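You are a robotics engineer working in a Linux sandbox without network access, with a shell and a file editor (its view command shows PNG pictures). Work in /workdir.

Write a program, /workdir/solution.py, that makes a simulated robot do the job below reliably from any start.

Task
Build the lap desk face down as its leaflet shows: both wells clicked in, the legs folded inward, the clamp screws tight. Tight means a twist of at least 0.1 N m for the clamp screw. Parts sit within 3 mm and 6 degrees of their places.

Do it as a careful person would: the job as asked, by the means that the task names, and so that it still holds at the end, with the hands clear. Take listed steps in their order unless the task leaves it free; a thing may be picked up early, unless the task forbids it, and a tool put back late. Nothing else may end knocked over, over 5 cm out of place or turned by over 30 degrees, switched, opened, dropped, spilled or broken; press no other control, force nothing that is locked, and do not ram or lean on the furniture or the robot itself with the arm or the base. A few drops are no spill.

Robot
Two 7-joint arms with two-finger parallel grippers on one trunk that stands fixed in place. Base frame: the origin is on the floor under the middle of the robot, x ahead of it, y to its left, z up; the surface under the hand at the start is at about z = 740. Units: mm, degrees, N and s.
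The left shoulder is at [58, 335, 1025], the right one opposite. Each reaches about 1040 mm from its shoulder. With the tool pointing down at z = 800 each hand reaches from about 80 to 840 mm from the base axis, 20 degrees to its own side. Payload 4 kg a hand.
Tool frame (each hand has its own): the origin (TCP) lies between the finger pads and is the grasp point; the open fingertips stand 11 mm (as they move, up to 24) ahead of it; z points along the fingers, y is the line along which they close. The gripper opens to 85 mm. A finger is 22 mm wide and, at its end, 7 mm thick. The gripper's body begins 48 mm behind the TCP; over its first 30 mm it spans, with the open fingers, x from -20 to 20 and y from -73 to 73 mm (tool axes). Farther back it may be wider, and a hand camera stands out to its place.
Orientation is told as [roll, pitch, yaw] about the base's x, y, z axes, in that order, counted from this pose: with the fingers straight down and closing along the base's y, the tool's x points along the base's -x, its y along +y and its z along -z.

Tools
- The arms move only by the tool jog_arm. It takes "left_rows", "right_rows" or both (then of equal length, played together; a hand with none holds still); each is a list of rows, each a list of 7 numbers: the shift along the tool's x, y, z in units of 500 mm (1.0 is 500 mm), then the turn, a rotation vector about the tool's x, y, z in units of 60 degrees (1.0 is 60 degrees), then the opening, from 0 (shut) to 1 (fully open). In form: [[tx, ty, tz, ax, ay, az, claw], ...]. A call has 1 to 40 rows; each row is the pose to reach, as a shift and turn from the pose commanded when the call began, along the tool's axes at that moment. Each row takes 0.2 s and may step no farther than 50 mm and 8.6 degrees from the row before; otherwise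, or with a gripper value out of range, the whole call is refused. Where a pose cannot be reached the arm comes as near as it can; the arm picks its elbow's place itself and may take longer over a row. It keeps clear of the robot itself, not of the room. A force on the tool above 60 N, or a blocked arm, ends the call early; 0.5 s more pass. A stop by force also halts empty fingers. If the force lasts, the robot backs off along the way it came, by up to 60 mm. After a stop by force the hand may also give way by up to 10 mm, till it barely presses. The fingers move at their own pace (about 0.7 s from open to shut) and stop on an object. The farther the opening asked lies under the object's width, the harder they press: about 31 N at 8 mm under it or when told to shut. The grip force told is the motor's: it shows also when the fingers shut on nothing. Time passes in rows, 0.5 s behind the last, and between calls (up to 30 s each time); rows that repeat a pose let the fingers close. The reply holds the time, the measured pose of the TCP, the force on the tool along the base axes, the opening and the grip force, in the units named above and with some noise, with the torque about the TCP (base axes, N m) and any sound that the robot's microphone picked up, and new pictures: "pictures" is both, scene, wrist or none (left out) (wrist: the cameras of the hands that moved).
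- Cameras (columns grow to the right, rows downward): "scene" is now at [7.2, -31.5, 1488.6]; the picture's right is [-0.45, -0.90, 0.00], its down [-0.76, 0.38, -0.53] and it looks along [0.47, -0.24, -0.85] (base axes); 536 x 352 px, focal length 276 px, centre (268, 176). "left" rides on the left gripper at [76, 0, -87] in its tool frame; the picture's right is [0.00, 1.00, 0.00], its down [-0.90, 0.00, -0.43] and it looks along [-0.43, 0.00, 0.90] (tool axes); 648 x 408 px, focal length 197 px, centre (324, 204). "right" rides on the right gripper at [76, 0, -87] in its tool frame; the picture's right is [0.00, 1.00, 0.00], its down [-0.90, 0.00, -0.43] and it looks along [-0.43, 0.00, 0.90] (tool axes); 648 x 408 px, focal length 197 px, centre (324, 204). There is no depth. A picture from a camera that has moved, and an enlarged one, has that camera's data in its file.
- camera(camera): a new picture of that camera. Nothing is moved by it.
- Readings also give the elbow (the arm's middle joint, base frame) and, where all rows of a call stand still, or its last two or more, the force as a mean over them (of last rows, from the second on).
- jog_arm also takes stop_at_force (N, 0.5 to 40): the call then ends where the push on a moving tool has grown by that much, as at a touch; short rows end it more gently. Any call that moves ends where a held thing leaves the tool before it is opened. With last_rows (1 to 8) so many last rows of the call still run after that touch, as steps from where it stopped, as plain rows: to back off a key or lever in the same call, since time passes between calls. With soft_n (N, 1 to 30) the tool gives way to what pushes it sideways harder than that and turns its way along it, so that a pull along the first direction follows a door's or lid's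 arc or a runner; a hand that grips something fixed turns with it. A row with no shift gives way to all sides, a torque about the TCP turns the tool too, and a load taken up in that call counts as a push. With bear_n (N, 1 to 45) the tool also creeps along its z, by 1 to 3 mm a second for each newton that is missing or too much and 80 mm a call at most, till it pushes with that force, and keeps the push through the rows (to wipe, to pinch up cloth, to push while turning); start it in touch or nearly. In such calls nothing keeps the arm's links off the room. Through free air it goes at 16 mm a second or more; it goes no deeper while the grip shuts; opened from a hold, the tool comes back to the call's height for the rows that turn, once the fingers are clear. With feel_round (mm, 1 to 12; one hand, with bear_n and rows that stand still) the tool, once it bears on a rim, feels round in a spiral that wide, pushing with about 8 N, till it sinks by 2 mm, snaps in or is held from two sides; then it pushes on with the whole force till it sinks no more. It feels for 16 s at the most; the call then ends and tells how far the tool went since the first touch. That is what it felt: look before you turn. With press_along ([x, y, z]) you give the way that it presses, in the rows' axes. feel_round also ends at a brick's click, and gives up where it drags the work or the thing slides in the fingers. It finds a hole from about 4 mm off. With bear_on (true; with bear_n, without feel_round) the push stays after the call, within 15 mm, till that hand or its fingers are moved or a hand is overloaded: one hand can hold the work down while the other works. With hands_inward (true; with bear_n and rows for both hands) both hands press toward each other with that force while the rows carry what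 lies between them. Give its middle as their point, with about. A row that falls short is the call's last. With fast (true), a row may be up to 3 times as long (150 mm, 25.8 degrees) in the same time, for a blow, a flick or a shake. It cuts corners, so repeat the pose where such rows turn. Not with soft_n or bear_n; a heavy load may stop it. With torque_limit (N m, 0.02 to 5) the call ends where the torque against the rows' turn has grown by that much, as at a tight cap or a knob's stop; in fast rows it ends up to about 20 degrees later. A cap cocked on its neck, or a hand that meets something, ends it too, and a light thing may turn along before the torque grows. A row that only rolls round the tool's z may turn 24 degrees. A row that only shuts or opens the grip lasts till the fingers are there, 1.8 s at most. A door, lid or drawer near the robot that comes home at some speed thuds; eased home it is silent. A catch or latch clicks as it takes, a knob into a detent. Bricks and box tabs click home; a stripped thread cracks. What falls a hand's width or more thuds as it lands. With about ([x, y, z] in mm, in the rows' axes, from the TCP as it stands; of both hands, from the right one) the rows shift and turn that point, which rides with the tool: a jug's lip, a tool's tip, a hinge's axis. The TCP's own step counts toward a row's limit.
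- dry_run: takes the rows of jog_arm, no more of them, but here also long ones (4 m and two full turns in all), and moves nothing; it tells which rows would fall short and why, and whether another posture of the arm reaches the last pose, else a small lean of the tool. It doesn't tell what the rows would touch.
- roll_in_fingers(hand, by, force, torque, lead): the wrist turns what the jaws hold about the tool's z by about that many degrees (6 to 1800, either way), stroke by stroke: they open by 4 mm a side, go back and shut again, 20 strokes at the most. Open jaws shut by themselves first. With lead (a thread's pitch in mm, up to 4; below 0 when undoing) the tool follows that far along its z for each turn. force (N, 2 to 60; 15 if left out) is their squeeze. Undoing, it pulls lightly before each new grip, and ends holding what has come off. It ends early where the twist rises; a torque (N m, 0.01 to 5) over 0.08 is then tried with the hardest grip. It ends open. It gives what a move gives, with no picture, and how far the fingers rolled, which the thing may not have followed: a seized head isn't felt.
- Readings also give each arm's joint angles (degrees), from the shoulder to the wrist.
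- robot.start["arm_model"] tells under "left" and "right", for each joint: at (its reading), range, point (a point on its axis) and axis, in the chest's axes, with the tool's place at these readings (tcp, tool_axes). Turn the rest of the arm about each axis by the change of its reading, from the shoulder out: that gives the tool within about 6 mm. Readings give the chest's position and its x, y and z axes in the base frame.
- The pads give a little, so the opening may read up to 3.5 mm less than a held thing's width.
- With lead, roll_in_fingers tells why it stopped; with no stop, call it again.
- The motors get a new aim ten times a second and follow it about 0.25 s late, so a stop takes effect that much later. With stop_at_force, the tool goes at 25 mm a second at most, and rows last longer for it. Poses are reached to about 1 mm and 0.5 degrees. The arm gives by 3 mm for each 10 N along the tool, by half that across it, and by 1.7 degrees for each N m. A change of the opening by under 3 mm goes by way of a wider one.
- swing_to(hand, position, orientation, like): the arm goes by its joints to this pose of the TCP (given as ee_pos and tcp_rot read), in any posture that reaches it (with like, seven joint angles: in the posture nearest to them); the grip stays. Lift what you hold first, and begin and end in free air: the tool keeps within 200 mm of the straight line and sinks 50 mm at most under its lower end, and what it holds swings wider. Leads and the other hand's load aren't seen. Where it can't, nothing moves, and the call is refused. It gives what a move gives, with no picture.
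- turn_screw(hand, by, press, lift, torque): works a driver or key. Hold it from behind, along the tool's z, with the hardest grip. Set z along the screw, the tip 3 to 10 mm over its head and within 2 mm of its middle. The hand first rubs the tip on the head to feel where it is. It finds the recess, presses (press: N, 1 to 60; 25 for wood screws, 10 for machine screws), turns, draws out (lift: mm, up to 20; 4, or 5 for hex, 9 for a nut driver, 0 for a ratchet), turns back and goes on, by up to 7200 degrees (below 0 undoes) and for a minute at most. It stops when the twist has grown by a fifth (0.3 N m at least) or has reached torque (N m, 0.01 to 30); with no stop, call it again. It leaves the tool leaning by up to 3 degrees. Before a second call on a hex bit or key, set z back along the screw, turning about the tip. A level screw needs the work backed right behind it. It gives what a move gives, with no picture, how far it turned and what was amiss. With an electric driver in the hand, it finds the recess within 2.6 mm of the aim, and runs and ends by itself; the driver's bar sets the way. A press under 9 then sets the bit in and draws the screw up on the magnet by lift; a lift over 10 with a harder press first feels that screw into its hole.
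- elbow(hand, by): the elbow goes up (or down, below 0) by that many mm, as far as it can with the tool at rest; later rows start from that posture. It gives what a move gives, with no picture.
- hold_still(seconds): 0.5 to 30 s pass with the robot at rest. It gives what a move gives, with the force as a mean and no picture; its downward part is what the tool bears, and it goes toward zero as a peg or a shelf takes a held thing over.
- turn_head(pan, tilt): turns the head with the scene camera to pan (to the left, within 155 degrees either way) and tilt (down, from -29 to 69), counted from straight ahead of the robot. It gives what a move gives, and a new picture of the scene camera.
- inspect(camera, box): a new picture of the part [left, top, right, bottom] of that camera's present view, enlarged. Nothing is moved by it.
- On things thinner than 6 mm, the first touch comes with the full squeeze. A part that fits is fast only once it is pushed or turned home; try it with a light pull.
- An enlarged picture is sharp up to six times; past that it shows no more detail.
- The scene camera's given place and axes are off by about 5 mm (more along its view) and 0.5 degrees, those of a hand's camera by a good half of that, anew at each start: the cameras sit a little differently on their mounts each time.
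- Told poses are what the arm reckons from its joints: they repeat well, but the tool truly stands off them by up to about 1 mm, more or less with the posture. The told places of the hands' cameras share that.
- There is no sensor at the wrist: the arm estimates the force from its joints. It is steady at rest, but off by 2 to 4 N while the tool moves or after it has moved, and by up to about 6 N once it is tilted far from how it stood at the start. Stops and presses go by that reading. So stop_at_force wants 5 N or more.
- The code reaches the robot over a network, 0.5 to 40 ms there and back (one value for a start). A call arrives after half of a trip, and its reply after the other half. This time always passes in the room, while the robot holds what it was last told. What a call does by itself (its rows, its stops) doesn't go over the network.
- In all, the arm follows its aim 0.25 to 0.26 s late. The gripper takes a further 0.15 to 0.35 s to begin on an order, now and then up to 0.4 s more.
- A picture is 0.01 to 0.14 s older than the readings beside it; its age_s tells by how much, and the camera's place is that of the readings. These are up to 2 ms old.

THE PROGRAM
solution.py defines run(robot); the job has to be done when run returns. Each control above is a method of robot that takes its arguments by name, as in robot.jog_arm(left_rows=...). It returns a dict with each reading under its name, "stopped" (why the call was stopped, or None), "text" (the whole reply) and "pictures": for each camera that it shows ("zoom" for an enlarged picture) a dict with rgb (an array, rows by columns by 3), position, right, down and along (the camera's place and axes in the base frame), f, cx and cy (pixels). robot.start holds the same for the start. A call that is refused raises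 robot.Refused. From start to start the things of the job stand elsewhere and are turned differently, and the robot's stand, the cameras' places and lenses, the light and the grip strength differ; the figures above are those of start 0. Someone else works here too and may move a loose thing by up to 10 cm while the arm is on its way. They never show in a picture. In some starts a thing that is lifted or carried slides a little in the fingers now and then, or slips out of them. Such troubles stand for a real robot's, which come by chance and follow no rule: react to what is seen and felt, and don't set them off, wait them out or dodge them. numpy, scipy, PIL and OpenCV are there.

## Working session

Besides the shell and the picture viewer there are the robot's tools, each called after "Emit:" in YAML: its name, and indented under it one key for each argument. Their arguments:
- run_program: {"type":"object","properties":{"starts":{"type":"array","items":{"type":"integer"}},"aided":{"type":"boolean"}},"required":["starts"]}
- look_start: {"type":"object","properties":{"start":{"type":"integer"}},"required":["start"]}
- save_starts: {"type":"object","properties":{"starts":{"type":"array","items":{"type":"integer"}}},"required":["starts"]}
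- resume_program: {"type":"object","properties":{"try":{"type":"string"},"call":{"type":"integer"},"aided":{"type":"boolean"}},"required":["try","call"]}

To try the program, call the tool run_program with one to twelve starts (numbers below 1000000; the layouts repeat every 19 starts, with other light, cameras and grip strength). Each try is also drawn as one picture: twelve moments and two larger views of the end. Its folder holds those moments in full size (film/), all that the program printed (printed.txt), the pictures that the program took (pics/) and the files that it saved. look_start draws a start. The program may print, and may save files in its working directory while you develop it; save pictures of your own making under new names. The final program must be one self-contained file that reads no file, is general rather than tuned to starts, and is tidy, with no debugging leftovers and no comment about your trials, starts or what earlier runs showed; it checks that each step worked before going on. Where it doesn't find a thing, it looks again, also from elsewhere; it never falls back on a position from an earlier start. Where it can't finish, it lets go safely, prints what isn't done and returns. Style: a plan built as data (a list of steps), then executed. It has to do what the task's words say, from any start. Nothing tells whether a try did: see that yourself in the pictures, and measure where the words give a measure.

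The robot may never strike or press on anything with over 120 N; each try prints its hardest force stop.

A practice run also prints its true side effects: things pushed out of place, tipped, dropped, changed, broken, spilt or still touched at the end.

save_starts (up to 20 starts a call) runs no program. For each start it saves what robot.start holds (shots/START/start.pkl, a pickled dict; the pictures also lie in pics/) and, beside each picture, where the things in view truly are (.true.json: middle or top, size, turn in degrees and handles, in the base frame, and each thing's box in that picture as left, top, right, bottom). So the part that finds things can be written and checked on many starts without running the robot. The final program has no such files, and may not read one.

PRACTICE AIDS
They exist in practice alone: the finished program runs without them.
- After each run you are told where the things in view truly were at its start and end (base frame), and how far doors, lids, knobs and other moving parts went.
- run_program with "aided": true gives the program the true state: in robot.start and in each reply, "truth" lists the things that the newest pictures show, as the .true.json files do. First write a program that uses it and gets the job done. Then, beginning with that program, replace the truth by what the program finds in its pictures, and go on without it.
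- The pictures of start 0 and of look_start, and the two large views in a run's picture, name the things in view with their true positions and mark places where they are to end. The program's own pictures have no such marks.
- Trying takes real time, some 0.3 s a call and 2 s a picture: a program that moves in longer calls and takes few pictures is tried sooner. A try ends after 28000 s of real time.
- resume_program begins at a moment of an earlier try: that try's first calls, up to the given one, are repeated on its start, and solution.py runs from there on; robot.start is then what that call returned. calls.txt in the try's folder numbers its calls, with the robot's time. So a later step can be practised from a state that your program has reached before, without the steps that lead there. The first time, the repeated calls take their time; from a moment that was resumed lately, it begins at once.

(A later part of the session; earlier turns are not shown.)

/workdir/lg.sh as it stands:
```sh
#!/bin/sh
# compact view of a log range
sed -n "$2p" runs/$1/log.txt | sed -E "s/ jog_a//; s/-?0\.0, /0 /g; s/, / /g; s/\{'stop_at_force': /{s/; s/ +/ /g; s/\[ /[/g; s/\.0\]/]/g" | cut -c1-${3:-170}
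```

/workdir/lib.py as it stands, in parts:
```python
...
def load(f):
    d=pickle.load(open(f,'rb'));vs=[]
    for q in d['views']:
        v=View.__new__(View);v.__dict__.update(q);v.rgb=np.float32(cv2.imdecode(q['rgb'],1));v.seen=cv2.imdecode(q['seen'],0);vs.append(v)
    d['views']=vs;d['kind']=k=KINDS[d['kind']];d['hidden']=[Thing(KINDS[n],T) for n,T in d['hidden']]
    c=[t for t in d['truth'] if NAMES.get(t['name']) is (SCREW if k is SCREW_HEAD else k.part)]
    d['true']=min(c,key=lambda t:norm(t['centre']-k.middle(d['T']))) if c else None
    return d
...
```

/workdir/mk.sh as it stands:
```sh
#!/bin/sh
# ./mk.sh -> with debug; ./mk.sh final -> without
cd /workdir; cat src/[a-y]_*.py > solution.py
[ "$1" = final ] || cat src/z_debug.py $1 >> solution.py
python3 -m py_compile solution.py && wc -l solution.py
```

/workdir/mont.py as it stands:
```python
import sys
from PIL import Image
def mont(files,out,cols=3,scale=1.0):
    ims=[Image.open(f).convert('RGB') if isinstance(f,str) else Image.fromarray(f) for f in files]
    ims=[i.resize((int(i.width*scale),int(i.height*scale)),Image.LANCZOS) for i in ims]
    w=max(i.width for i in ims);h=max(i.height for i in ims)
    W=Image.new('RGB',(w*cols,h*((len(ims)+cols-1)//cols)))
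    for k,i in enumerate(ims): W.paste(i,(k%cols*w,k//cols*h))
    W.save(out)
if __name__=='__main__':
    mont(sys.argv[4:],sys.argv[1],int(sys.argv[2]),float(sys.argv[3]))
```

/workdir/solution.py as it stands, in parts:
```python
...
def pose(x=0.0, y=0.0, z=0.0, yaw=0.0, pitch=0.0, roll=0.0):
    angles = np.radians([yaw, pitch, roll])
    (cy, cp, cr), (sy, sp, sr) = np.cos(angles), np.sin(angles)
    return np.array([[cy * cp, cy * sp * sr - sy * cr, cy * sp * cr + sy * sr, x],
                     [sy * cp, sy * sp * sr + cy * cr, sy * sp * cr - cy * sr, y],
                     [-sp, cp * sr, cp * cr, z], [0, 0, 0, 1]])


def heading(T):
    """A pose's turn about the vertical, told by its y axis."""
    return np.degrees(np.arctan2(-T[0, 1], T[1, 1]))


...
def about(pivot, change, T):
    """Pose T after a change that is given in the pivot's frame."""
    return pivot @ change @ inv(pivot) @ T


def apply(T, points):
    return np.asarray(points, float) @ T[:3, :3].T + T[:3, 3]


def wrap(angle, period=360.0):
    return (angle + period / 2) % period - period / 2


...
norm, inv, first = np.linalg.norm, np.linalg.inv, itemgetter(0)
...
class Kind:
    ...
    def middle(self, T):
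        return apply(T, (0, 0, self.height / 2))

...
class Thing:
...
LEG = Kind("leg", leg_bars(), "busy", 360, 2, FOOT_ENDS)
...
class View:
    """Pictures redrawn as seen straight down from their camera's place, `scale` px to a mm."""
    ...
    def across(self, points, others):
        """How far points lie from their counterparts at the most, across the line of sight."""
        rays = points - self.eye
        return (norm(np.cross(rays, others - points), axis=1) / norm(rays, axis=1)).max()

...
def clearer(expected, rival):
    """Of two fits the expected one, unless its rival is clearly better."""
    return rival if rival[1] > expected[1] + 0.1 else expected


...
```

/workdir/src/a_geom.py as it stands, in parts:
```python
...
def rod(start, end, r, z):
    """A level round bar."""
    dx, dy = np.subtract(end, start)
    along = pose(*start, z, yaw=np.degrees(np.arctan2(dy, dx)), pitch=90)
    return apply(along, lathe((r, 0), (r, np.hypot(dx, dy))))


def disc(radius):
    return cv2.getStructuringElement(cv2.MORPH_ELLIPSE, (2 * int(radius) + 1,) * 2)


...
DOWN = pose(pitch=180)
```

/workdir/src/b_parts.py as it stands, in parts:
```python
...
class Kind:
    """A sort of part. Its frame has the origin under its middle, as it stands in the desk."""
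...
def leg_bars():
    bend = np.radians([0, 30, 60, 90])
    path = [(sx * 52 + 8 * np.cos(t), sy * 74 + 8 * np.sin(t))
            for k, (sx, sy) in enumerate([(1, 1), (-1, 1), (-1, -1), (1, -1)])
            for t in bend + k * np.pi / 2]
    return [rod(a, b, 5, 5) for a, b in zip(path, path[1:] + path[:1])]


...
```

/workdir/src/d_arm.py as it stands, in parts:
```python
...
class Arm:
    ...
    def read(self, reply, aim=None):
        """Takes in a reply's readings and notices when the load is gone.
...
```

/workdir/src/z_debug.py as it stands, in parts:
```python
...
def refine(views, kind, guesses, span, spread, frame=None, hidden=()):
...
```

View /workdir/v/a.png

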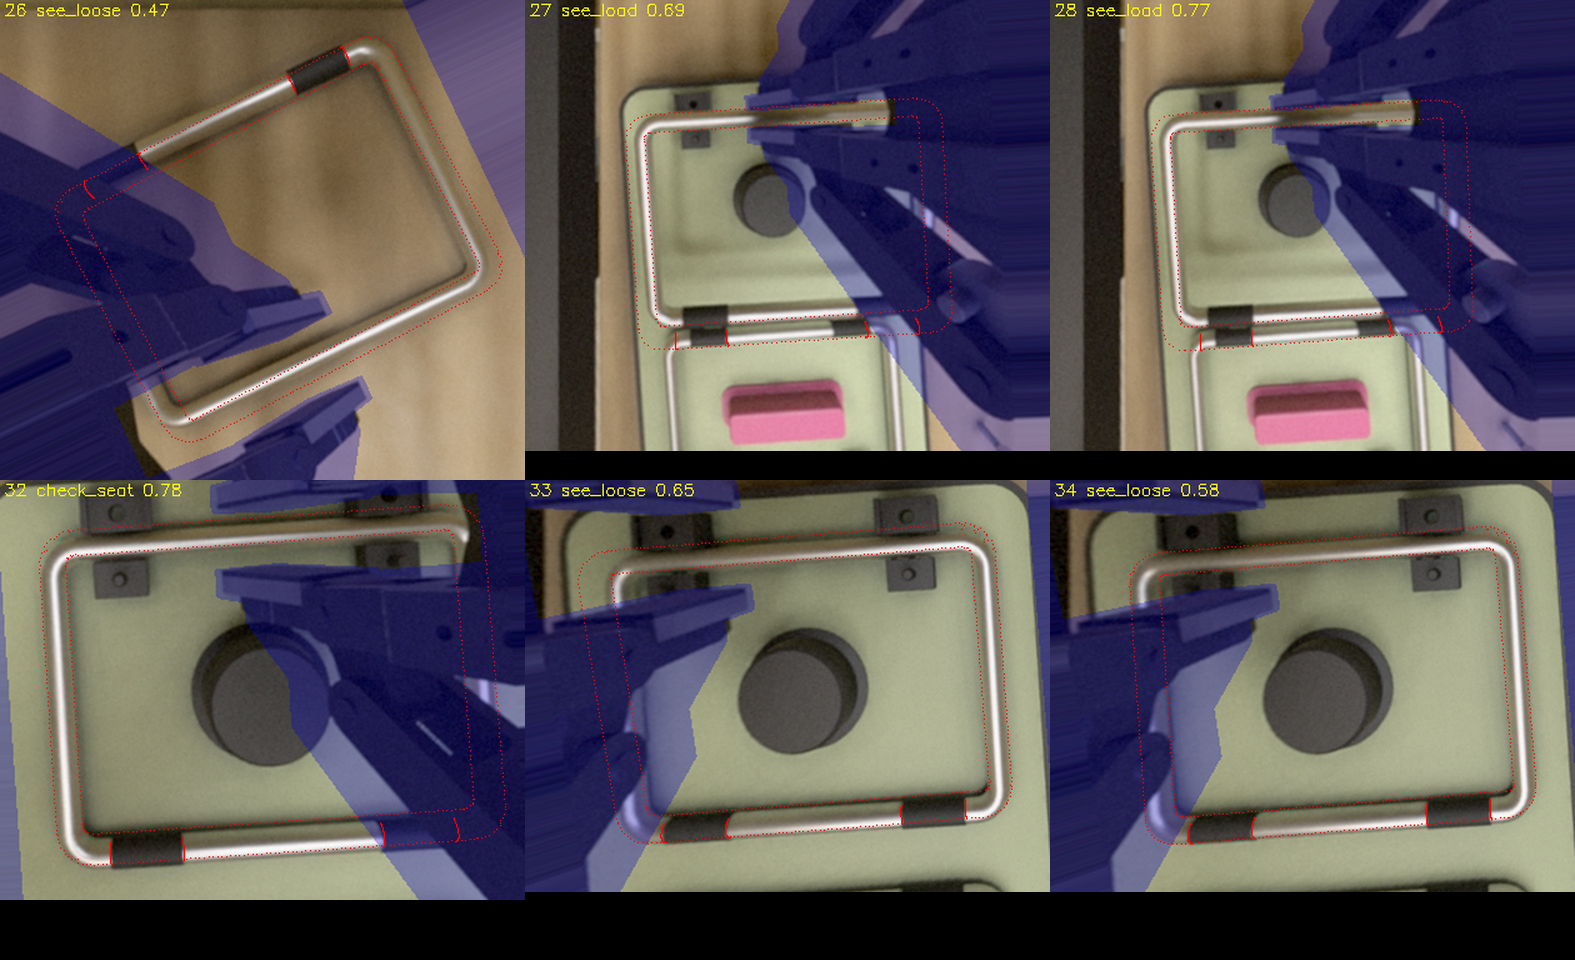

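```bash
cd /workdir; n=$(grep -n "== fit screw 4" runs/045_start125/log.txt | head -1 | cut -d: -f1); ./lg.sh 045_start125 "$n,$((n+150))" 170 | grep -E "SEE.*(loose|load)|!! pick|chose|truth|loose \[|{s7}| 0 0\] " | head -24; echo; n=$(grep -n "== fit leg 1" runs/045_start129/log.txt | head -1 | cut -d: -f1); ./lg.sh 045_start129 "$n,$((n+34))" 200 | grep -v "==" | cut -c1-200
```

```text
1084.9 #597 chose right [551.37 -77.41 740. -0.09 0. 0. ] [551.37 -77.41 778.68 -150.09 -0. 0. ] 24.6
1090.8 #602 SEE 141 see_loose screw s0.79 mid[551.79 -76.73 750.42] ypr[-0.09 0. 0. ] d[0.42 0.67 0.09] TRUE [552 -77 751] y-149 t0
1090.8 #602 SEE 142 see_loose LYING s0.25 mid[540.74 -84.5 745.53] ypr[44.75 0. 0. ] d[-10.63 -7.1 0. ] TRUE [552 -77 751] y-149 t0
1094.5 #604 r 10x[0 0 36.0 0 0 0 24.6] {s7} p[551.6 -76.8 778.7] r[-0.2 0.1 -150.3] F[1.2 0.3 0.4] T-0.06 g24.6/0.0 q3,7=-0.3,2.5 ey-190
1095.8 #605 r 2x[0 0 0 0 0 0 0] p[551.6 -76.9 778.7] r[-0.2 0.1 -150.3] F[1.3 0.8 0.2] T0.03 g0.0/19.5 q3,7=-0.3,2.5 ey-191
1097.1 #606 !! pick the fingers did not get the screw
1105.9 #616 loose [('LYING' 543 11 740 -107 np.float64(0.45))]
1105.9 #616 truth [('board' 406 -131 755 0) ('screw' 544 12 744 80)]
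1105.9 #616 chose left [543.02 11.26 740. -106.61 0. 0. ] [537.41 -7.56 763.91 -106.61 54. 0. ] 17.6
1151.2 #633 SEE 146 see_loose screw s0.32 mid[542.09 0.17 750.32] ypr[-106.61 0. 0. ] d[-0.93 -11.09 -0. ] TRUE [544 12 744] y-15 t80
1151.2 #633 SEE 147 see_loose LYING s0.75 mid[543.91 11.7 745.58] ypr[-95.27 0. 0. ] d[0.88 0.45 0.05] TRUE [544 12 744] y-15 t80
1155.4 #636 l 10x[-31.4 1.7 23.0 3.4 0.1 -2.4 17.6] {s7} p[539.9 -7.4 795.4] r[0.1 54.0 -98.8] F[-2.7 2.5 3.3] T-0.15 g17.2/0.0 q3,7=44.3,-122.2 ey-14 left hand out of re
1156.9 #637 l 2x[0 0 0 0 0 0 0] p[539.7 -7.1 795.3] r[0.3 53.9 -98.4] F[-2.9 2.0 2] T-0.22 g0.0/20.6 q3,7=44.2,-122.5 ey-14
1158.2 #638 !! pick the fingers did not get the screw
1222.0 #683 loose [('LYING' 543 12 740 -96 np.float64(0.51))]
1222.0 #683 truth [('board' 406 -131 755 0) ('screw' 544 12 744 80)]
1222.0 #683 chose right [543.39 12.31 740. -96.16 0. 0. ] [542.82 7.04 766.68 -96.16 -0. 0. ] 17.6
1237.4 #687 SEE 151 see_loose screw s0.24 mid[545.13 10.77 750.32] ypr[-96.16 0. 0. ] d[1.74 -1.55 -0. ] TRUE [544 12 744] y-15 t80
1237.4 #687 SEE 152 see_loose LYING s0.51 mid[544.35 12.36 745.49] ypr[-95.35 0. 0. ] d[0.96 0.05 -0.04] TRUE [544 12 744] y-15 t80
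1242.7 #690 r 10x[0 0 36.0 0 0 0 17.6] {s7} p[543.6 7.3 766.5] r[0 -0.1 -95.5] F[0.7 1.1 1.3] T-0.07 g17.9/0.0 q3,7=-1.6,48.6 ey-143
1244.0 #691 r 2x[0 0 0 0 0 0 0] p[543.6 7.3 766.4] r[0 -0.1 -95.5] F[0.6 1.6 0.3] T-0.14 g10.9/26.8 q3,7=-1.6,48.6 ey-143
1245.5 #692 r 5x[0 0 -46.0 0 0 0 0] p[543.9 6.7 812.6] r[0 -0.1 -95.5] F[0.3 0.6 -0.2] T-0.02 g10.9/26.7 q3,7=-2.0,48.5 ey-154
1256.5 #694 r 3x[0 0 0 0 -0.1 0 0] p[444.9 99.7 822.2] r[-0.1 -0.1 179.8] F[-0.5 1.7 -0.1] T-0.09 g10.9/26.9 q3,7=0.8,-47.5 ey-99
1259.2 #695 r 11x[0.1 0 52.0 0 0 0 0] {s7} p[445.0 99.9 770.2] r[-0.1 -0.1 179.8] F[2.4 -0.5 0.9] T0.0 g10.9/26.9 q3,7=0.8,-47.4 ey-83

 131.2 #66 chose right [472.82 -386.71 740. -88.94 0. 0. ] [471.71 -326.72 765.85 -178.94 0. 0. ] 17
 131.2 #66 CLEAR 20 at 0.73 [505.0 -261.0 789] low 789 wall 142 load None
 139.5 #67 r swing p[471.7 -327.0 812] r[-0.2 0 -179] F[2.4 0.1 0.6] T0.07 g30.0/0.1 q3,7=0.0,1.3 ey-335
 140.7 #68 r 3x[0 0 0 0 0 0 30] p[471.7 -326.8 811.9] r[-0.2 0 -178.9] F[2.2 0 0.4] T0.07 g30.0/0.0 q3,7=0.0,1.3 ey-335
 142.0 #69 r 2x[0 0 0 0 0 0 24] p[471.7 -326.8 811.9] r[-0.2 0 -178.9] F[2.0 0 -0.2] T0.1 g23.9/0.0 q3,7=0.0,1.3 ey-335
 142.0 #70 SEE 016 see_loose leg s0.75 mid[476.35 -390.9 744.79] ypr[-88.73 0. 0. ] d[3.53 -4.19 -0.21] TRUE [476 -392 745] y-89 t0
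 143.5 #71 r 2x[0 0 0 0 0 0 17] p[471.7 -326.8 811.9] r[-0.2 0 -178.9] F[1.8 -0.1 -0.4] T0.1 g17.2/0.0 q3,7=0.0,1.3 ey-335
 144.4 #72 r 2x[3.2 4.3 10.2 0 0 -0.2 17] p[474.8 -331.1 801.5] r[-0.2 0 -178.9] F[0.7 -1.1 0.1] T-0.09 g17.2/0.0 q3,7=0.0,1.9 ey-337
 147.0 #73 r 10x[0 0 36.0 0 0 0 17] {s7} p[475.0 -331.3 765.4] r[-0.2 0 -178.9] F[1.7 0 3] T0.18 g17.2/0.1 q3,7=0.0,1.9 ey-338
 148.3 #74 r 2x[0 0 0 0 0 0 0] p[475.0 -331.3 765.6] r[-0.2 0 -178.9] F[2.2 -1.2 1] T0.15 g10.1/19.5 q3,7=0.0,1.9 ey-338
 150.0 #75 r 6x[0 0 -58.0 0 0 0 0] p[475.3 -331.1 824.2] r[-0.2 0.1 -178.9] F[2.4 -0.3 -2.9] T-0.15 g0.0/15.6 q3,7=0.0,1.8 ey-337
 150.0 #75 !! pick the leg slipped out of the fingers
 150.0 #75 !! fit the leg slipped out of the fingers
 150.0 #75 CLEAR 60 at 1.00 [486.0 -338.0 800] low 800 wall 137 load None
 150.7 #76 r swing p[475.2 -331.1 823.8] r[-0.2 0 -178.9] F[2.9 -0.8 -0.8] T-0.09 g0.0/15.4 q3,7=0.0,1.8 ey-337 stopped (right hand): the held thing left the tool; the commanded pose is now the measur
 150.7 #76 !! look_over_table the right hand did not get there: stopped (right hand): the held thing left the tool; the commanded pose is now the measured one
 150.7 #76 CLEAR 60 at 0.00 [486.0 -338.0 800] low 800 wall 127 load None
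 156.1 #77 r swing p[480.1 -364.9 1179.9] r[0.2 0.2 -90.1] F[0.9 -1.8 -1] T-0.12 g0.0/15.1 q3,7=-3.0,94.2 ey-349
 157.3 #78 r 3x[0 0 0 0 0 0 0] p[480.2 -364.9 1179.5] r[0.1 0.2 -90.1] F[0.9 -1.8 -0.6] T-0.13 g0.0/14.9 q3,7=-2.9,94.2 ey-349
 158.3 #85 CLEAR 104 at 1.00 [448.0 -118.0 856] low 856 wall 129 load None
 164.4 #86 r swing p[451.1 -129.9 879.5] r[-0.2 -0.1 -42.3] F[2.6 -1.6 0.2] T0.2 g0.0/15.8 q3,7=1.2,111.3 ey-241
 165.6 #87 r 3x[0 0 0 0 0 0 0] p[451.4 -129.9 880] r[-0.1 -0.1 -42.3] F[2.6 -1.1 -0.8] T0.1 g0.0/15.7 q3,7=1.1,111.3 ey-241
 167.3 #88 r 2x[0 0 0 0 0 0 85] p[451.4 -129.9 880] r[-0.1 -0.1 -42.3] F[2.4 -0.8 -0.6] T0.05 g84.8/0.0 q3,7=1.1,111.3 ey-241
 167.3 #89 CLEAR 116 at 1.00 [465.0 -179.0 870] low 869 wall 338 load None
 173.6 #90 r swing p[451.4 -130.2 879.9] r[-0.1 -0.1 -152.3] F[1.8 -2.3 -0.9] T-0.04 g84.8/0.1 q3,7=-0.2,0.9 ey-244
 174.8 #91 r 3x[0 0 0 0 0 0 85] p[451.4 -130.2 879.9] r[-0.1 -0.1 -152.2] F[2.4 -1.2 -0.7] T-0.01 g84.8/0.1 q3,7=-0.2,1.0 ey-244
 174.8 #92 CLEAR 100 at 0.40 [448.0 -181.0 870] low 869 wall 295 load None
 181.0 #93 r swing p[451.5 -129.9 880.1] r[-0.1 0 97.8] F[1.8 -1.3 -1.5] T0.11 g84.8/0.0 q3,7=1.2,-108.4 ey-241
 182.1 #94 r 3x[0 0 0 0 0 0 85] p[451.4 -129.9 879.9] r[-0.1 0 97.9] F[1.5 -2.0 -1.2] T0.1 g84.8/0.1 q3,7=1.2,-108.3 ey-241
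```

```bash
cd /workdir && ./lg.sh 045_start125 "1,\$" 420 | awk '{n=substr($2,2)+0} n>=624 && n<=636' | grep -vE "SEE|CLEAR|==" | sed -E 's/F\[[^]]*\] T[-0-9.]+ //' | cut -c1-300; grep -E "see_load leg" runs/045_start129/log.txt | cut -c1-150; for f in st2 st4 st5 st7 st8 st9; do echo "--$f"; head -c 420 $f.py | tail -c 330; done
```

```text
1130.3 #624 l 3x[0 0 0 0 0 0 85] p[405.9 -131.2 879.8] r[-0.1 0 16.6] g85.0/0.1 q3,7=0.0,110.4 ey99
1130.3 #625 cal [71.66 2.04 -84.31 90.09 0.08 -25.7 ] [405.53 -131.06 740. -87.85 0.02 -0.01]
1142.7 #626 l swing p[537.4 -7.4 810.1] r[-0.1 -0.1 -106.8] g85.0/0.0 q3,7=1.5,-107.2 ey145
1144.1 #627 l swing p[537.5 -7.2 810.1] r[-0.1 13.5 -106.7] g85.0/0.0 q3,7=1.6,-120.1 ey105
1145.5 #628 l swing p[537.2 -7.5 809.7] r[0.3 27.0 -106.5] g85.0/0.0 q3,7=2.4,-127.9 ey62
1146.9 #629 l swing p[537.3 -7.3 809.1] r[-0.3 40.5 -107] g85.0/0.0 q3,7=2.0,-131.0 ey24
1148.3 #630 l swing p[537.5 -8.0 810.3] r[0.1 53.8 -106.8] g85.0/0.2 q3,7=1.9,-130.4 ey-6
1149.5 #631 l 3x[0 0 0 0 0 0 85] p[537.5 -7.6 810] r[0.1 53.8 -106.8] g85.0/0.0 q3,7=1.9,-130.4 ey-6
1151.2 #632 l 2x[0 0 0 0 0 0 24] p[537.6 -7.7 810.2] r[0.1 53.8 -106.8] g24.2/0.0 q3,7=1.9,-130.4 ey-6
1152.9 #634 l 2x[0 0 0 0 0 0 17.6] p[537.6 -7.7 810.2] r[0.1 53.8 -106.8] g17.2/0.0 q3,7=1.9,-130.4 ey-6
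1153.9 #635 l 2x[-7.4 4.6 6.7 9.2 0 -6.7 17.6] p[540.4 -7.6 802.9] r[0.1 53.9 -99.3] g17.2/0.1 q3,7=3.4,-126.1 ey-4 left hand out of reach approached as far as the arm can: row 2 (row 2: joint 6 at its end (1 is at the shoulder); short by 4.0 mm and 4.0 degrees)
1155.4 #636 l 10x[-31.4 1.7 23.0 3.4 0.1 -2.4 17.6] {s7} p[539.9 -7.4 795.4] r[0.1 54.0 -98.8] g17.2/0.0 q3,7=44.3,-122.2 ey-14 left hand out of reach approached as far as the arm can: row 3 (row 3: joint 6 at its end (1 is at the shoulder); short by 4.0 mm and 1.0 degrees)
 267.9 #136 SEE 024 see_load leg s0.91 mid[452.38 -50.57 802.67] ypr[-90.2   -0.14  -0.3 ] d[-0.23 -0.07 -0.36] TRUE [453, -51, 803] y-90 t0
 302.6 #157 SEE 030 see_load leg s0.89 mid[ 451.66 -209.63  802.78] ypr[89.72 -0.   -0.47] d[ 0.19 -0.05 -0.5 ] TRUE [452, -210, 803] y90 t0
 302.6 #157 SEE 031 see_load leg s0.90 mid[ 451.63 -209.62  802.61] ypr[89.77  0.07 -0.37] d[ 0.16 -0.04 -0.66] TRUE [452, -210, 803] y90 t0
--st2
)
def nums(s): return np.array([float(x) for x in re.findall(r'-?\d+\.?\d*',s)])
for d in sorted(glob.glob(f'runs/{sys.argv[1]}_*')):
    L=open(d+'/log.txt').read().split('\n'); tot=[];ys=None;cmd=0;g=0
    for i,l in enumerate(L):
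        m=re.search(r'SEE (\d+) (see_load|see_loose|check_seat) (.*) s(\S+) mid\[(.*?)\] ypr\[(.*--st4
s.Counter()
for d in sorted(sum((glob.glob(f'runs/{a}_*') for a in sys.argv[1:]),[])):
    L=open(d+'/log.txt').read().split('\n')
    for i,l in enumerate(L):
        m=re.search(r'SEE \d+ (\w+) (.*) s(\d\S+) mid',l)
        if m and not (m[1]=='see_load' and ' load [' in L[i+1]): S[m[1],m[2]].append(float(m[3]))
        m=re.s--st5
r'-?\d+\.?\d*',s)])
for d in sorted(sum((glob.glob(f'runs/{a}_*') for a in sys.argv[2:]),[])):
    try: L=open(d+'/log.txt').read().split('\n')
    except: continue
    for i,l in enumerate(L):
        if re.search('== insert '+sys.argv[1],l):
            out=[]
            for k in L[i+1:i+22]:
                if '== fit' in k --st7
inewidth=220)
def nums(s): return np.array([float(x) for x in re.findall(r'-?\d+\.?\d*',s)])
S=collections.defaultdict(list)
for d in sorted(sum((glob.glob(f'runs/{a}_*') for a in sys.argv[1:]),[])):
    for l in open(d+'/log.txt'):
        m=re.search(r'SEE (\d+) check_seat (.*) s(\S+) mid\[(.*?)\] ypr\[(.*?)\] d\[(.*?)\]',l)
 --st8
or a in sys.argv[1:]),[])):
    out=[];n=0;off=''
    for l in open(d+'/log.txt'):
        m=re.search(r'#(\d+) == insert (.*)',l)
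        if m: cur=m[2].replace(' well','').replace(' ','')+'#'+m[1];n=0;off=''
        m=re.search(r'OFFSET .* (\S+ \S+)$',l)
        if m: off='('+m[1].replace(' ',',')+')'
        if 'stopped in ro--st9
tools,numpy as np
np.set_printoptions(precision=0,suppress=True,linewidth=220)
def nums(s): return np.array([float(x) for x in re.findall(r'-?\d+\.?\d*',s)])
Z={'leg':745,'clamp':744,'screw':751,'LYING':751,'pen well':753,'crayon well':752}
for d in sorted(glob.glob(f'runs/{sys.argv[1]}_*')):
    M=[m for l in open(d+'/log.txt')
```

```bash
cd /workdir && ./mk.sh final && cat > t25.py <<'E'
import re,glob,pickle,sys,numpy as np,cv2,os
import solution as S
np.set_printoptions(precision=1,suppress=True,linewidth=200)
def nums(s): return np.array([float(x) for x in re.findall(r'-?\d+\.?\d*',s)])
def view(d):
    v=S.View.__new__(S.View); w=d['views'][0]
    v.__dict__.update(w); v.rgb=np.float32(cv2.imdecode(w['rgb'],-1)); v.seen=cv2.imdecode(w['seen'],-1); return v
def cases(fn,kind='leg',runs='03[3-9] 04*'):
    for r in sorted(sum((glob.glob(f'runs/{a}_*/log.txt') for a in runs.split()),[])):
        r=r[:-8]; twin=None; prev=''
        for l in open(r+'/log.txt'):
            m=re.search(r'SEE (\d+) (\w+) (.*) s(\S+) mid\[(.*?)\] ypr\[(.*?)\]',l)
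            if '== fit leg 1' in l: twin=None; one=True
            if '== fit leg 2' in l: one=False
            if m and m[3]==kind and m[2]==fn and f'{fn} {kind}' not in prev and os.path.exists(f'{r}/see{m[1]}.pkl'):
                d=pickle.load(open(f'{r}/see{m[1]}.pkl','rb'))
                c=[t for t in d['truth'] if t['name']=='folding leg']
                if c:
                    t=min(c,key=lambda t:S.norm(t['centre']-nums(m[5])))
                    if S.norm(t['centre']-nums(m[5]))<40: yield f'{r[5:]}/{m[1]}',d,view(d),t,[] if one or not twin else [twin]
            if m and m[2]=='check_seat' and m[3]=='leg' and one: twin=S.Thing(S.LEG,S.pose(*nums(m[5])[:2],752,yaw=nums(m[6])[0]))
            prev=l
def err(T,t):
    return np.r_[(S.LEG.middle(T)-t['centre'])@S.pose(yaw=t['yaw'])[:3,:3], S.wrap(S.heading(T)-t['yaw'])]
if __name__=='__main__':
    for fn in ('see_loose','see_load','check_seat'):
        R=[(n,d['s'],err(d['T'],t),t['tilt']) for n,d,v,t,tw in cases(fn)]
        E=np.array([r[2] for r in R]); print(fn,len(R),'p50',np.percentile(abs(E),50,0),'p95',np.percentile(abs(E),95,0))
        for r in sorted(R,key=lambda r:-S.norm(r[2][:2]))[:9]: print('  ',r[0],round(r[1],2),r[2],r[3])
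E
python3 t25.py
```

```text
1482 solution.py
see_loose 143 p50 [0.4 0.4 0.3 0.3] p95 [3.9 1.6 4.9 0.9]
   039_start58/020 0.48 [-6.7  1.2  3.1  2.8] 12
   045_start133/026 0.47 [-5.6  2.6  0.1 -2.7] 0
   045_start121/016 0.56 [-5.6  0.8 -0.4  0.6] 0
   034_start45/017 0.55 [-4.6  0.5 -0.2  0.6] 0
   033_start6/033 0.82 [-4.6  0.3  0.1  0.5] 0
   033_start0/017 0.59 [-4.5  0.7 -0.2 -0. ] 0
   045_start133/042 0.43 [-2.  -3.8  5.1 -0. ] 0
   039_start63/039 0.8 [-4.1 -0.8  0.1  0.2] 0
   034_start44/025 0.76 [-3.9  0.4 -0.1  0.7] 0
see_load 111 p50 [0.3 0.4 0.6 0.3] p95 [1.  1.2 3.6 0.7]
   045_start133/027 0.69 [-0.5  2.4  8.  -0.6] 5
   033_start6/034 0.7 [-1.9  1.5  3.5  2. ] 3
   034_start42/023 0.46 [ 1.6 -1.3  4.1 -0.3] 2
   037_start56/017 0.72 [ 1.6  0.3 -2.1 -0.4] 4
   033_start8/036 0.69 [ -0.4  -1.5 -11.2   0. ] 8
   039_start64/046 0.91 [-0.3 -1.3 -0.5 -0.2] 0
   040_start72/033 0.85 [-0.1  1.2 -0.9 -0.3] 1
   037_start49/023 0.87 [-0.5 -1.1 -0.4 -0.3] 0
   037_start51/026 0.89 [ 1.   0.7 -1.   0.3] 4
check_seat 117 p50 [0.3 0.4 0.4 0.3] p95 [1.7 1.7 0.9 1. ]
   039_start57/018 0.1 [-35.7 -14.4  -0.1  -0.4] 0
   040_start68/035 0.17 [-35.4   3.8  -0.1   0.7] 0
   039_start61/037 0.11 [16.4  9.1 -7.   9.9] 7
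   040_start67/039 0.18 [10.5 11.7 -7.3  1.5] 7
   039_start59/018 0.41 [-9.  -1.4 -9.   1.5] 9
   033_start6/038 0.69 [-3.1  0.3 -0.  -0.2] 0
   040_start62/023 0.63 [ 0.   3.   0.4 -1. ] 0
   045_start133/031 0.5 [-1.3  2.3 -0.5 -1.5] 0
   034_start42/027 0.86 [-0.5 -1.6 -0.2 -0.3] 0
```

```bash
cd /workdir && cat > t26.py <<'E'
from t25 import *
import copy
from functools import lru_cache
C={fn:[c for c in cases(fn)] for fn in ('see_loose','see_load','check_seat')}
C['see_loose']=[c for c in C['see_loose'] if c[3]['tilt']==0 and abs(c[1]['guesses'][0][2,3]+5-c[3]['centre'][2])<1.5 and S.norm(err(c[1]['guesses'][len(c[1]['guesses'])//2],c[3])[:2])<14]
C['check_seat']=[c for c in C['check_seat'] if c[3]['tilt']==0 and S.norm(err(c[1]['guesses'][0],c[3])[:3])<8]
def fresh(v,rgb=None):
    w=S.View.__new__(S.View); w.__dict__.update({k:v.__dict__[k] for k in ('rgb','seen','camera','eye','low','level','scale')})
    if rgb is not None: w.rgb=rgb
    return w
def report(name,R,k=5):
    E=np.array([r[2] for r in R]); s=np.array([r[1] for r in R])
    print(name,len(R),'p50',np.percentile(abs(E),50,0),'p95',np.percentile(abs(E),95,0),'>1.8:',(S.norm(E[:,:2],axis=1)>1.8).sum(),'score',(np.percentile(s,[0,5,50])*100).round())
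    print('    ','; '.join(f"{r[0].replace('start','')} {r[1]:.2f} {r[2][[0,1,3]]}" for r in sorted(R,key=lambda r:-S.norm(r[2][:2]))[:k]))
def loose(kind,prep=lambda v:v):
    R=[]
    for n,d,v,t,tw in C['see_loose']:
        T,s=S.refine([prep(v)],kind,d['guesses'],14,(3,3,.3,4,0,0),hidden=tw); R.append((n,s,err(T,t)))
    return R
if __name__=='__main__':
    print([round(c[2].scale,1) for c in C['see_loose'][:10]])
    report('plain',loose(S.LEG))
    for r in (2,3):
        report(f'open{r}',loose(S.LEG,lambda v:fresh(v,cv2.morphologyEx(v.rgb,cv2.MORPH_OPEN,S.disc(r*v.scale)))))
    for r,z in ((1.3,7.5),(1.6,7.5),(1.3,6.5),(1.3,8.5)):
        g=[[S.rod(a,b,r,z)] for a,b in (((-60,-74),(-60,74)),((60,-38),(60,38)),((-52,82),(52,82)),((-52,-82),(52,-82)))]
        report(f'glint{r},{z}',loose(S.Kind('leg',S.leg_bars(),'busy',360,2,S.FOOT_ENDS+g)))
E
time python3 t26.py
```

```text
[np.float64(1.7), np.float64(1.6), np.float64(1.6), np.float64(1.7), np.float64(1.7), np.float64(1.7), np.float64(1.7), np.float64(1.7), np.float64(1.7), np.float64(1.7)]
plain 121 p50 [0.3 0.4 0.3 0.3] p95 [3.9 1.1 0.6 0.8] >1.8: 10 score [47. 61. 77.]
     045_133/026 0.47 [-5.7  2.6 -2.6]; 045_121/016 0.57 [-5.6  0.8  0.6]; 034_45/017 0.55 [-4.6  0.5  0.6]; 033_6/033 0.82 [-4.6  0.3  0.5]; 033_0/017 0.59 [-4.5  0.7 -0. ]
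open2 121 p50 [0.3 0.4 0.3 0.2] p95 [1.3 1.1 0.6 0.8] >1.8: 3 score [52. 65. 74.]
     045_133/026 0.52 [-5.   1.4 -1.3]; 037_51/025 0.54 [-0.5  1.7 -0. ]; 045_121/016 0.73 [-1.6  0.8  0.5]; 034_43/023 0.73 [-0.1 -1.7 -1.1]; 037_52/025 0.81 [0.  1.7 0.4]
open3 121 p50 [0.3 0.4 0.3 0.2] p95 [1.1 1.1 0.6 0.7] >1.8: 1 score [58. 64. 75.]
     045_121/016 0.74 [-1.6  0.8  0.5]; 034_43/023 0.73 [-0.1 -1.7 -1.1]; 037_51/025 0.58 [-0.4  1.6 -0. ]; 037_52/025 0.82 [0.1 1.7 0.4]; 034_43/016 0.78 [ 0.7 -1.5 -0.1]
glint1.3,7.5 121 p50 [0.4 0.4 0.3 0.2] p95 [1.8 1.1 0.6 0.7] >1.8: 7 score [45. 52. 61.]
     034_44/025 0.65 [-3.6  0.7  0.3]; 039_60/016 0.55 [-2.1  0.3  0.1]; 045_133/026 0.63 [-2.1  0.  -0.4]; 045_129/023 0.57 [-2.  -0.1  0.1]; 045_121/016 0.68 [-1.8  0.8  0.5]
glint1.6,7.5 121 p50 [0.4 0.3 0.3 0.2] p95 [1.7 1.1 0.5 0.7] >1.8: 6 score [45. 49. 58.]
     034_44/025 0.67 [-3.5  0.6  0.4]; 037_55/029 0.64 [-2.1  0.4 -0.3]; 034_44/016 0.45 [-2.   0.2 -0.5]; 045_121/016 0.66 [-1.8  0.8  0.5]; 034_43/023 0.56 [-0.3 -1.8 -1. ]
glint1.3,6.5 121 p50 [0.5 0.4 0.2 0.3] p95 [1.5 1.1 0.5 0.7] >1.8: 9 score [51. 54. 62.]
     045_133/026 0.70 [-2.   0.1 -0.3]; 045_129/023 0.66 [-2.  -0.1  0.1]; 037_55/029 0.63 [-2.   0.3 -0.2]; 033_3/014 0.58 [-2.  -0.3  0.3]; 037_52/019 0.54 [-1.5  1.3 -0. ]
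glint1.3,8.5 121 p50 [0.4 0.4 0.2 0.3] p95 [1.4 1.1 0.6 0.8] >1.8: 7 score [45. 53. 61.]
     033_6/033 0.63 [-4.5  0.4  0.4]; 045_121/016 0.53 [-4.2  0.9  0.2]; 034_44/025 0.64 [-3.9  0.3  0.6]; 037_54/025 0.47 [-0.1  3.5  0.8]; 034_49/016 0.45 [-2.1  1.6 -1.3]
real	1m34.920s
user	1m34.294s
sys	0m0.808s
```

```bash
cd /workdir && cat > t27.py <<'E'
from t26 import *
from solution import *
def dull(v,r): return fresh(v,cv2.morphologyEx(v.rgb,cv2.MORPH_OPEN,S.disc(r*v.scale))) if r else v
def load(r,twins):
    R=[]
    for n,d,v,t,tw in C['see_load']:
        view=dull(v,r); before,pads=d['guesses'][0],d['frame']; hid=tw if twins else []
        kind,play=LEG,1.5; span=6+.45*kind.radius
        sags=[pose(roll=k*np.sign((inv(d['tool'])@before)[1,3])) for k in range(0,14,2)]
        guesses=[about(pads,s,before) for s in sags]
        T,score=refine([view],kind,guesses,.7+play,(.2+play,.5,1,1,0,play),pads,hid)
        if score<.9:
            guesses=[about(pads,pose(pitch=p),g) for g in guesses[::2] for p in (0,-4,4,-9,9,-15,15,-23,23)]
            other,score=clearer((T,score),refine([view],kind,guesses,span,(3,.5,3,1,8,play),pads,hid))
            if view.across(apply(T,kind.points),apply(other,kind.points))>1.8: T=other
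        R.append((n,score,err(T,t)))
    return R
def seat(r):
    R=[]
    for n,d,v,t,tw in C['check_seat']:
        v=dull(v,r)
        T,s=clearer(*(refine([v],LEG,d['guesses'],span,(1,1,.5,2,1,1)) for span in (1,8))); R.append((n,s,err(T,t)))
    return R
if sys.argv[1]=='a':
    for r,tw in ((0,0),(0,1),(3,0),(3,1),(3.5,1)):
        R=load(r,tw); report(f'load {r} {tw}',R,4); print('     z>3:',[(x[0],x[2][2].round()) for x in R if abs(x[2][2])>3])
else:
    for r in (0,2.5,3,3.5): report(f'seat {r}',seat(r),4)
    for r in (2.5,3.5,4): report(f'loose {r}',loose(LEG,lambda v:dull(v,r)),3)
E
python3 t27.py a > v/a.txt & python3 t27.py b; wait; cat v/a.txt | sed 's/np.float64//g'
```

```text
seat 0 112 p50 [0.3 0.4 0.4 0.3] p95 [1.  1.1 0.8 0.8] >1.8: 2 score [69. 71. 79.]
     033_6/038 0.71 [-3.1  0.2 -0.2]; 045_133/031 0.78 [-2.5  0.2  0.1]; 034_42/027 0.86 [-0.5 -1.6 -0.3]; 034_46/027 0.80 [-0.9  1.4 -0.3]
seat 2.5 112 p50 [0.3 0.5 0.4 0.4] p95 [0.9 1.3 1.  0.9] >1.8: 1 score [57. 64. 72.]
     037_54/020 0.72 [ 1.5  1.2 -0.8]; 034_42/027 0.75 [-0.5 -1.6 -0.3]; 034_46/027 0.71 [-0.9  1.3 -0.3]; 033_2/036 0.74 [-0.1 -1.5  1. ]
seat 3 112 p50 [0.3 0.4 0.5 0.3] p95 [0.9 1.3 1.1 0.9] >1.8: 1 score [57. 63. 72.]
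     037_54/020 0.72 [ 1.4  1.2 -0.8]; 034_42/027 0.74 [-0.6 -1.6 -0.3]; 034_46/027 0.70 [-0.9  1.3 -0.3]; 034_43/021 0.75 [ 0.8 -1.3 -0.9]
seat 3.5 112 p50 [0.3 0.4 0.5 0.3] p95 [0.9 1.2 1.1 0.9] >1.8: 0 score [57. 62. 71.]
     037_54/020 0.72 [ 1.4  1.1 -0.7]; 034_42/027 0.72 [-0.5 -1.6 -0.3]; 034_46/027 0.67 [-0.9  1.3 -0.3]; 033_2/036 0.72 [-0.1 -1.5  0.8]
loose 2.5 121 p50 [0.3 0.4 0.3 0.2] p95 [1.1 1.1 0.6 0.7] >1.8: 1 score [52. 64. 75.]
     045_121/016 0.74 [-1.6  0.8  0.5]; 037_51/025 0.55 [-0.5  1.7 -0. ]; 034_43/023 0.74 [-0.1 -1.7 -1.1]
loose 3.5 121 p50 [0.3 0.4 0.3 0.2] p95 [1.1 1.1 0.6 0.7] >1.8: 1 score [58. 64. 74.]
     045_121/016 0.76 [-1.7  0.8  0.5]; 034_43/023 0.73 [-0.1 -1.7 -1.1]; 037_51/025 0.58 [-0.4  1.6 -0. ]
loose 4 121 p50 [0.3 0.4 0.3 0.2] p95 [1.  1.1 0.6 0.7] >1.8: 2 score [57. 62. 74.]
     045_127/025 0.58 [ 0.1  2.1 -0.2]; 045_121/016 0.77 [-1.7  0.8  0.5]; 034_43/023 0.73 [-0.1 -1.8 -1.1]
load 0 0 111 p50 [0.3 0.4 0.7 0.3] p95 [1.  1.1 2.4 0.7] >1.8: 2 score [69. 80. 91.]
     034_42/023 0.77 [-2.5 -1.  -0.1]; 045_133/027 0.69 [-0.6  2.4 -0.6]; 033_8/036 0.73 [-0.3 -1.5  0.2]; 039_64/046 0.91 [-0.3 -1.3 -0.2]
     z>3: [('033_start8/036', (-10.0)), ('045_start127/026', (-4.0)), ('045_start133/027', (8.0))]
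load 0 1 111 p50 [0.3 0.5 1.1 0.3] p95 [0.9 1.4 5.6 0.7] >1.8: 5 score [68. 78. 88.]
     037_51/026 0.78 [0.9 4.3 0.4]; 045_133/027 0.79 [-0.3  3.3 -0.1]; 040_67/043 0.81 [0.4 3.1 0.4]; 033_6/034 0.83 [-3.   0.5  0.5]
     z>3: [('033_start3/020', (-5.0)), ('033_start5/038', (-4.0)), ('033_start6/040', (-5.0)), ('033_start7/021', (-4.0)), ('033_start8/036', (-15.0)), ('034_start39/026', (-5.0)), ('034_start40/024', (-5.0)), ('034_start41/025', (-4.0)), ('034_start45/025', (-5.0)), ('034_start46/024', (-4.0)), ('034_start47/024', (-5.0)), ('034_start47/027', (-5.0)), ('034_start49/023', (-5.0)), ('037_start49/023', (-4.0)), ('037_start50/030', (-5.0)), ('037_start52/026', (-6.0)), ('037_start55/024', (-4.0)), ('037_start55/030', (-5.0)), ('037_start56/024', (-6.0)), ('039_start57/052', (-3.0)), ('039_start58/052', (-4.0)), ('039_start59/036', (-4.0)), ('039_start60/036', (-5.0)), ('039_start61/049', (-6.0)), ('039_start63/053', (-4.0)), ('039_start64/046', (-4.0)), ('039_start65/024', (-5.0)), ('040_start67/043', (-5.0)), ('040_start68/050', (-5.0)), ('040_start69/029', (-4.0)), ('040_start71/039', (-5.0)), ('045_start121/023', (-5.0)), ('045_start125/023', (-4.0)), ('045_start126/026', (-6.0)), ('045_start127/026', (-4.0)), ('045_start128/023', (-5.0)), ('045_start130/027', (-6.0)), ('045_start131/025', (-6.0)), ('045_start132/024', (-5.0)), ('045_start133/027', (6.0)), ('045_start137/023', (-5.0))]
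load 3 0 111 p50 [0.3 0.4 0.6 0.3] p95 [0.9 1.1 3.6 0.7] >1.8: 2 score [54. 73. 84.]
     045_133/027 0.54 [-0.8  2.9 -0.8]; 045_132/017 0.61 [ 2.6 -0.5 -0.1]; 040_72/033 0.73 [-0.   1.7 -0.5]; 037_56/017 0.61 [ 1.6  0.3 -0.4]
     z>3: [('033_start8/036', (-15.0)), ('039_start57/052', (-4.0)), ('039_start63/053', (-3.0)), ('040_start67/043', (-4.0)), ('045_start125/023', (-4.0)), ('045_start127/026', (-4.0)), ('045_start132/017', (-11.0)), ('045_start133/027', (8.0))]
load 3 1 111 p50 [0.3 0.5 1.  0.3] p95 [0.9 1.2 5.6 0.7] >1.8: 2 score [61. 73. 85.]
     045_133/027 0.69 [0.  6.5 0.5]; 045_132/017 0.61 [ 2.6 -0.5 -0.1]; 040_72/033 0.73 [-0.   1.7 -0.5]; 037_56/017 0.61 [ 1.6  0.3 -0.4]
     z>3: [('033_start3/020', (-5.0)), ('033_start5/038', (-4.0)), ('033_start6/040', (-5.0)), ('033_start7/021', (-4.0)), ('033_start8/036', (-15.0)), ('034_start39/026', (-5.0)), ('034_start40/024', (-5.0)), ('034_start41/025', (-4.0)), ('034_start43/024', (-3.0)), ('034_start45/025', (-5.0)), ('034_start46/024', (-4.0)), ('034_start47/024', (-5.0)), ('034_start47/027', (-5.0)), ('034_start49/023', (-5.0)), ('037_start49/023', (-4.0)), ('037_start50/030', (-5.0)), ('037_start52/026', (-6.0)), ('037_start55/024', (-4.0)), ('037_start55/030', (-5.0)), ('037_start56/024', (-6.0)), ('039_start57/052', (-4.0)), ('039_start58/052', (-4.0)), ('039_start59/036', (-5.0)), ('039_start60/036', (-5.0)), ('039_start61/049', (-6.0)), ('039_start63/053', (-4.0)), ('039_start64/046', (-4.0)), ('039_start65/024', (-5.0)), ('040_start67/043', (-4.0)), ('040_start68/050', (-5.0)), ('040_start69/029', (-4.0)), ('040_start71/039', (-5.0)), ('045_start121/023', (-5.0)), ('045_start125/023', (-4.0)), ('045_start126/026', (-6.0)), ('045_start127/026', (-4.0)), ('045_start128/023', (-5.0)), ('045_start130/027',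 (-6.0)), ('045_start131/025', (-6.0)), ('045_start132/017', (-11.0)), ('045_start132/024', (-5.0)), ('045_start133/027', (4.0)), ('045_start137/023', (-5.0))]
load 3.5 1 111 p50 [0.3 0.5 0.9 0.3] p95 [0.9 1.1 5.6 0.7] >1.8: 3 score [47. 71. 82.]
     045_133/027 0.47 [-0.2  5.   0.4]; 045_132/017 0.55 [ 2.7 -0.5 -0.1]; 037_56/017 0.59 [ 1.6  1.1 -0.2]; 039_64/046 0.81 [-0.5 -1.5 -0.2]
     z>3: [('033_start3/020', (-5.0)), ('033_start5/038', (-4.0)), ('033_start6/040', (-5.0)), ('033_start7/021', (-4.0)), ('033_start8/036', (-16.0)), ('034_start39/026', (-5.0)), ('034_start40/024', (-5.0)), ('034_start41/025', (-4.0)), ('034_start43/024', (-4.0)), ('034_start45/025', (-5.0)), ('034_start46/024', (-4.0)), ('034_start47/024', (-5.0)), ('034_start47/027', (-5.0)), ('034_start49/023', (-5.0)), ('037_start49/023', (-4.0)), ('037_start50/030', (-5.0)), ('037_start52/026', (-6.0)), ('037_start55/024', (-4.0)), ('037_start55/030', (-5.0)), ('037_start56/024', (-6.0)), ('039_start57/052', (-4.0)), ('039_start58/052', (-4.0)), ('039_start59/036', (-4.0)), ('039_start60/036', (-5.0)), ('039_start61/049', (-5.0)), ('039_start63/053', (-4.0)), ('039_start64/046', (-4.0)), ('039_start65/024', (-5.0)), ('040_start67/043', (-4.0)), ('040_start68/050', (-5.0)), ('040_start69/029', (-5.0)), ('040_start71/039', (-5.0)), ('045_start121/023', (-5.0)), ('045_start125/023', (-4.0)), ('045_start126/026', (-6.0)), ('045_start127/026', (-4.0)), ('045_start128/023', (-5.0)), ('045_start130/027', (-6.0)), ('045_start131/025', (-6.0)), ('045_start132/017', (-11.0)), ('045_start132/024', (-5.0)), ('045_start137/023', (-6.0))]
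```

```bash
cd /workdir && python3 - <<'E'
s=open('t27.py').read()
s=s.replace("kind,play=LEG,1.5;","pads=pose(*pads[:3,3],yaw=heading(pads))@DOWN; kind,play=LEG,1.5;")
s=s[:s.index("if sys.argv[1]")]+'''r=float(sys.argv[1]); R=load(r,0); report(f'load {r}',R,4); print('     z>4.5:',[(x[0],int(x[2][2])) for x in R if abs(x[2][2])>4.5])
'''
open('t27.py','w').write(s)
E
python3 t27.py 0 > v/a.txt & python3 t27.py 3; wait; cat v/a.txt; python3 mont.py v/a.png 3 1.2 runs/045_start132/see01[78].png runs/034_start42/see023.png; grep -E "SEE 01[6-9]|chose" runs/045_start132/log.txt | sed -n 3,7p | cut -c1-170
```

```text
load 3.0 111 p50 [0.3 0.4 0.6 0.3] p95 [0.9 1.  3.4 0.7] >1.8: 1 score [61. 72. 84.]
     045_132/017 0.61 [ 2.6 -0.5 -0.1]; 040_72/033 0.73 [-0.   1.7 -0.5]; 037_56/017 0.61 [ 1.6  0.3 -0.4]; 033_8/036 0.62 [-0.7 -1.4 -0. ]
     z>4.5: [('033_start8/036', -15), ('045_start132/017', -11)]
load 0.0 111 p50 [0.3 0.4 0.7 0.3] p95 [1.1 1.1 2.4 0.7] >1.8: 2 score [69. 78. 91.]
     034_42/023 0.77 [-2.5 -1.  -0.1]; 045_133/027 0.69 [-0.6  2.5 -0.6]; 039_64/046 0.81 [-0.9 -1.3  0.2]; 033_8/036 0.74 [-0.3 -1.5  0.1]
     z>4.5: [('033_start8/036', -10), ('045_start133/027', 7)]
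 123.2 #66    chose right [ 563.42 -417.3   740.    117.44    0.      0.  ] [ 643.11 -392.83  765.85  117.44   -0.      0.  ] 24
 136.5 #70 SEE 016 see_loose leg s0.71 mid[ 566.03 -420.29  744.83] ypr[117.02   0.     0.  ] d[ 2.61 -2.99 -0.17] TRUE [566, -420, 745] y117 t0
 151.5 #78 SEE 017 see_load leg s0.80 mid[395.27  -1.16 799.62] ypr[-91.2   -0.    -1.48] d[ 0.05 -1.28 -3.42] TRUE [395, 0, 802] y-91 t1
 151.5 #78 SEE 018 see_load leg s0.61 mid[393.53  -5.08 783.47] ypr[-91.08  -0.46 -10.62] d[ -1.69  -5.21 -19.56] TRUE [395, 0, 802] y-91 t1
 151.5 #79 SEE 019 see_board board s0.99 mid[394.06 -80.67 746.13] ypr[-90.9    0.01   0.01] d[ 0.25 -0.46  0.13] TRUE [394, -80, 755] y-91 t0
```

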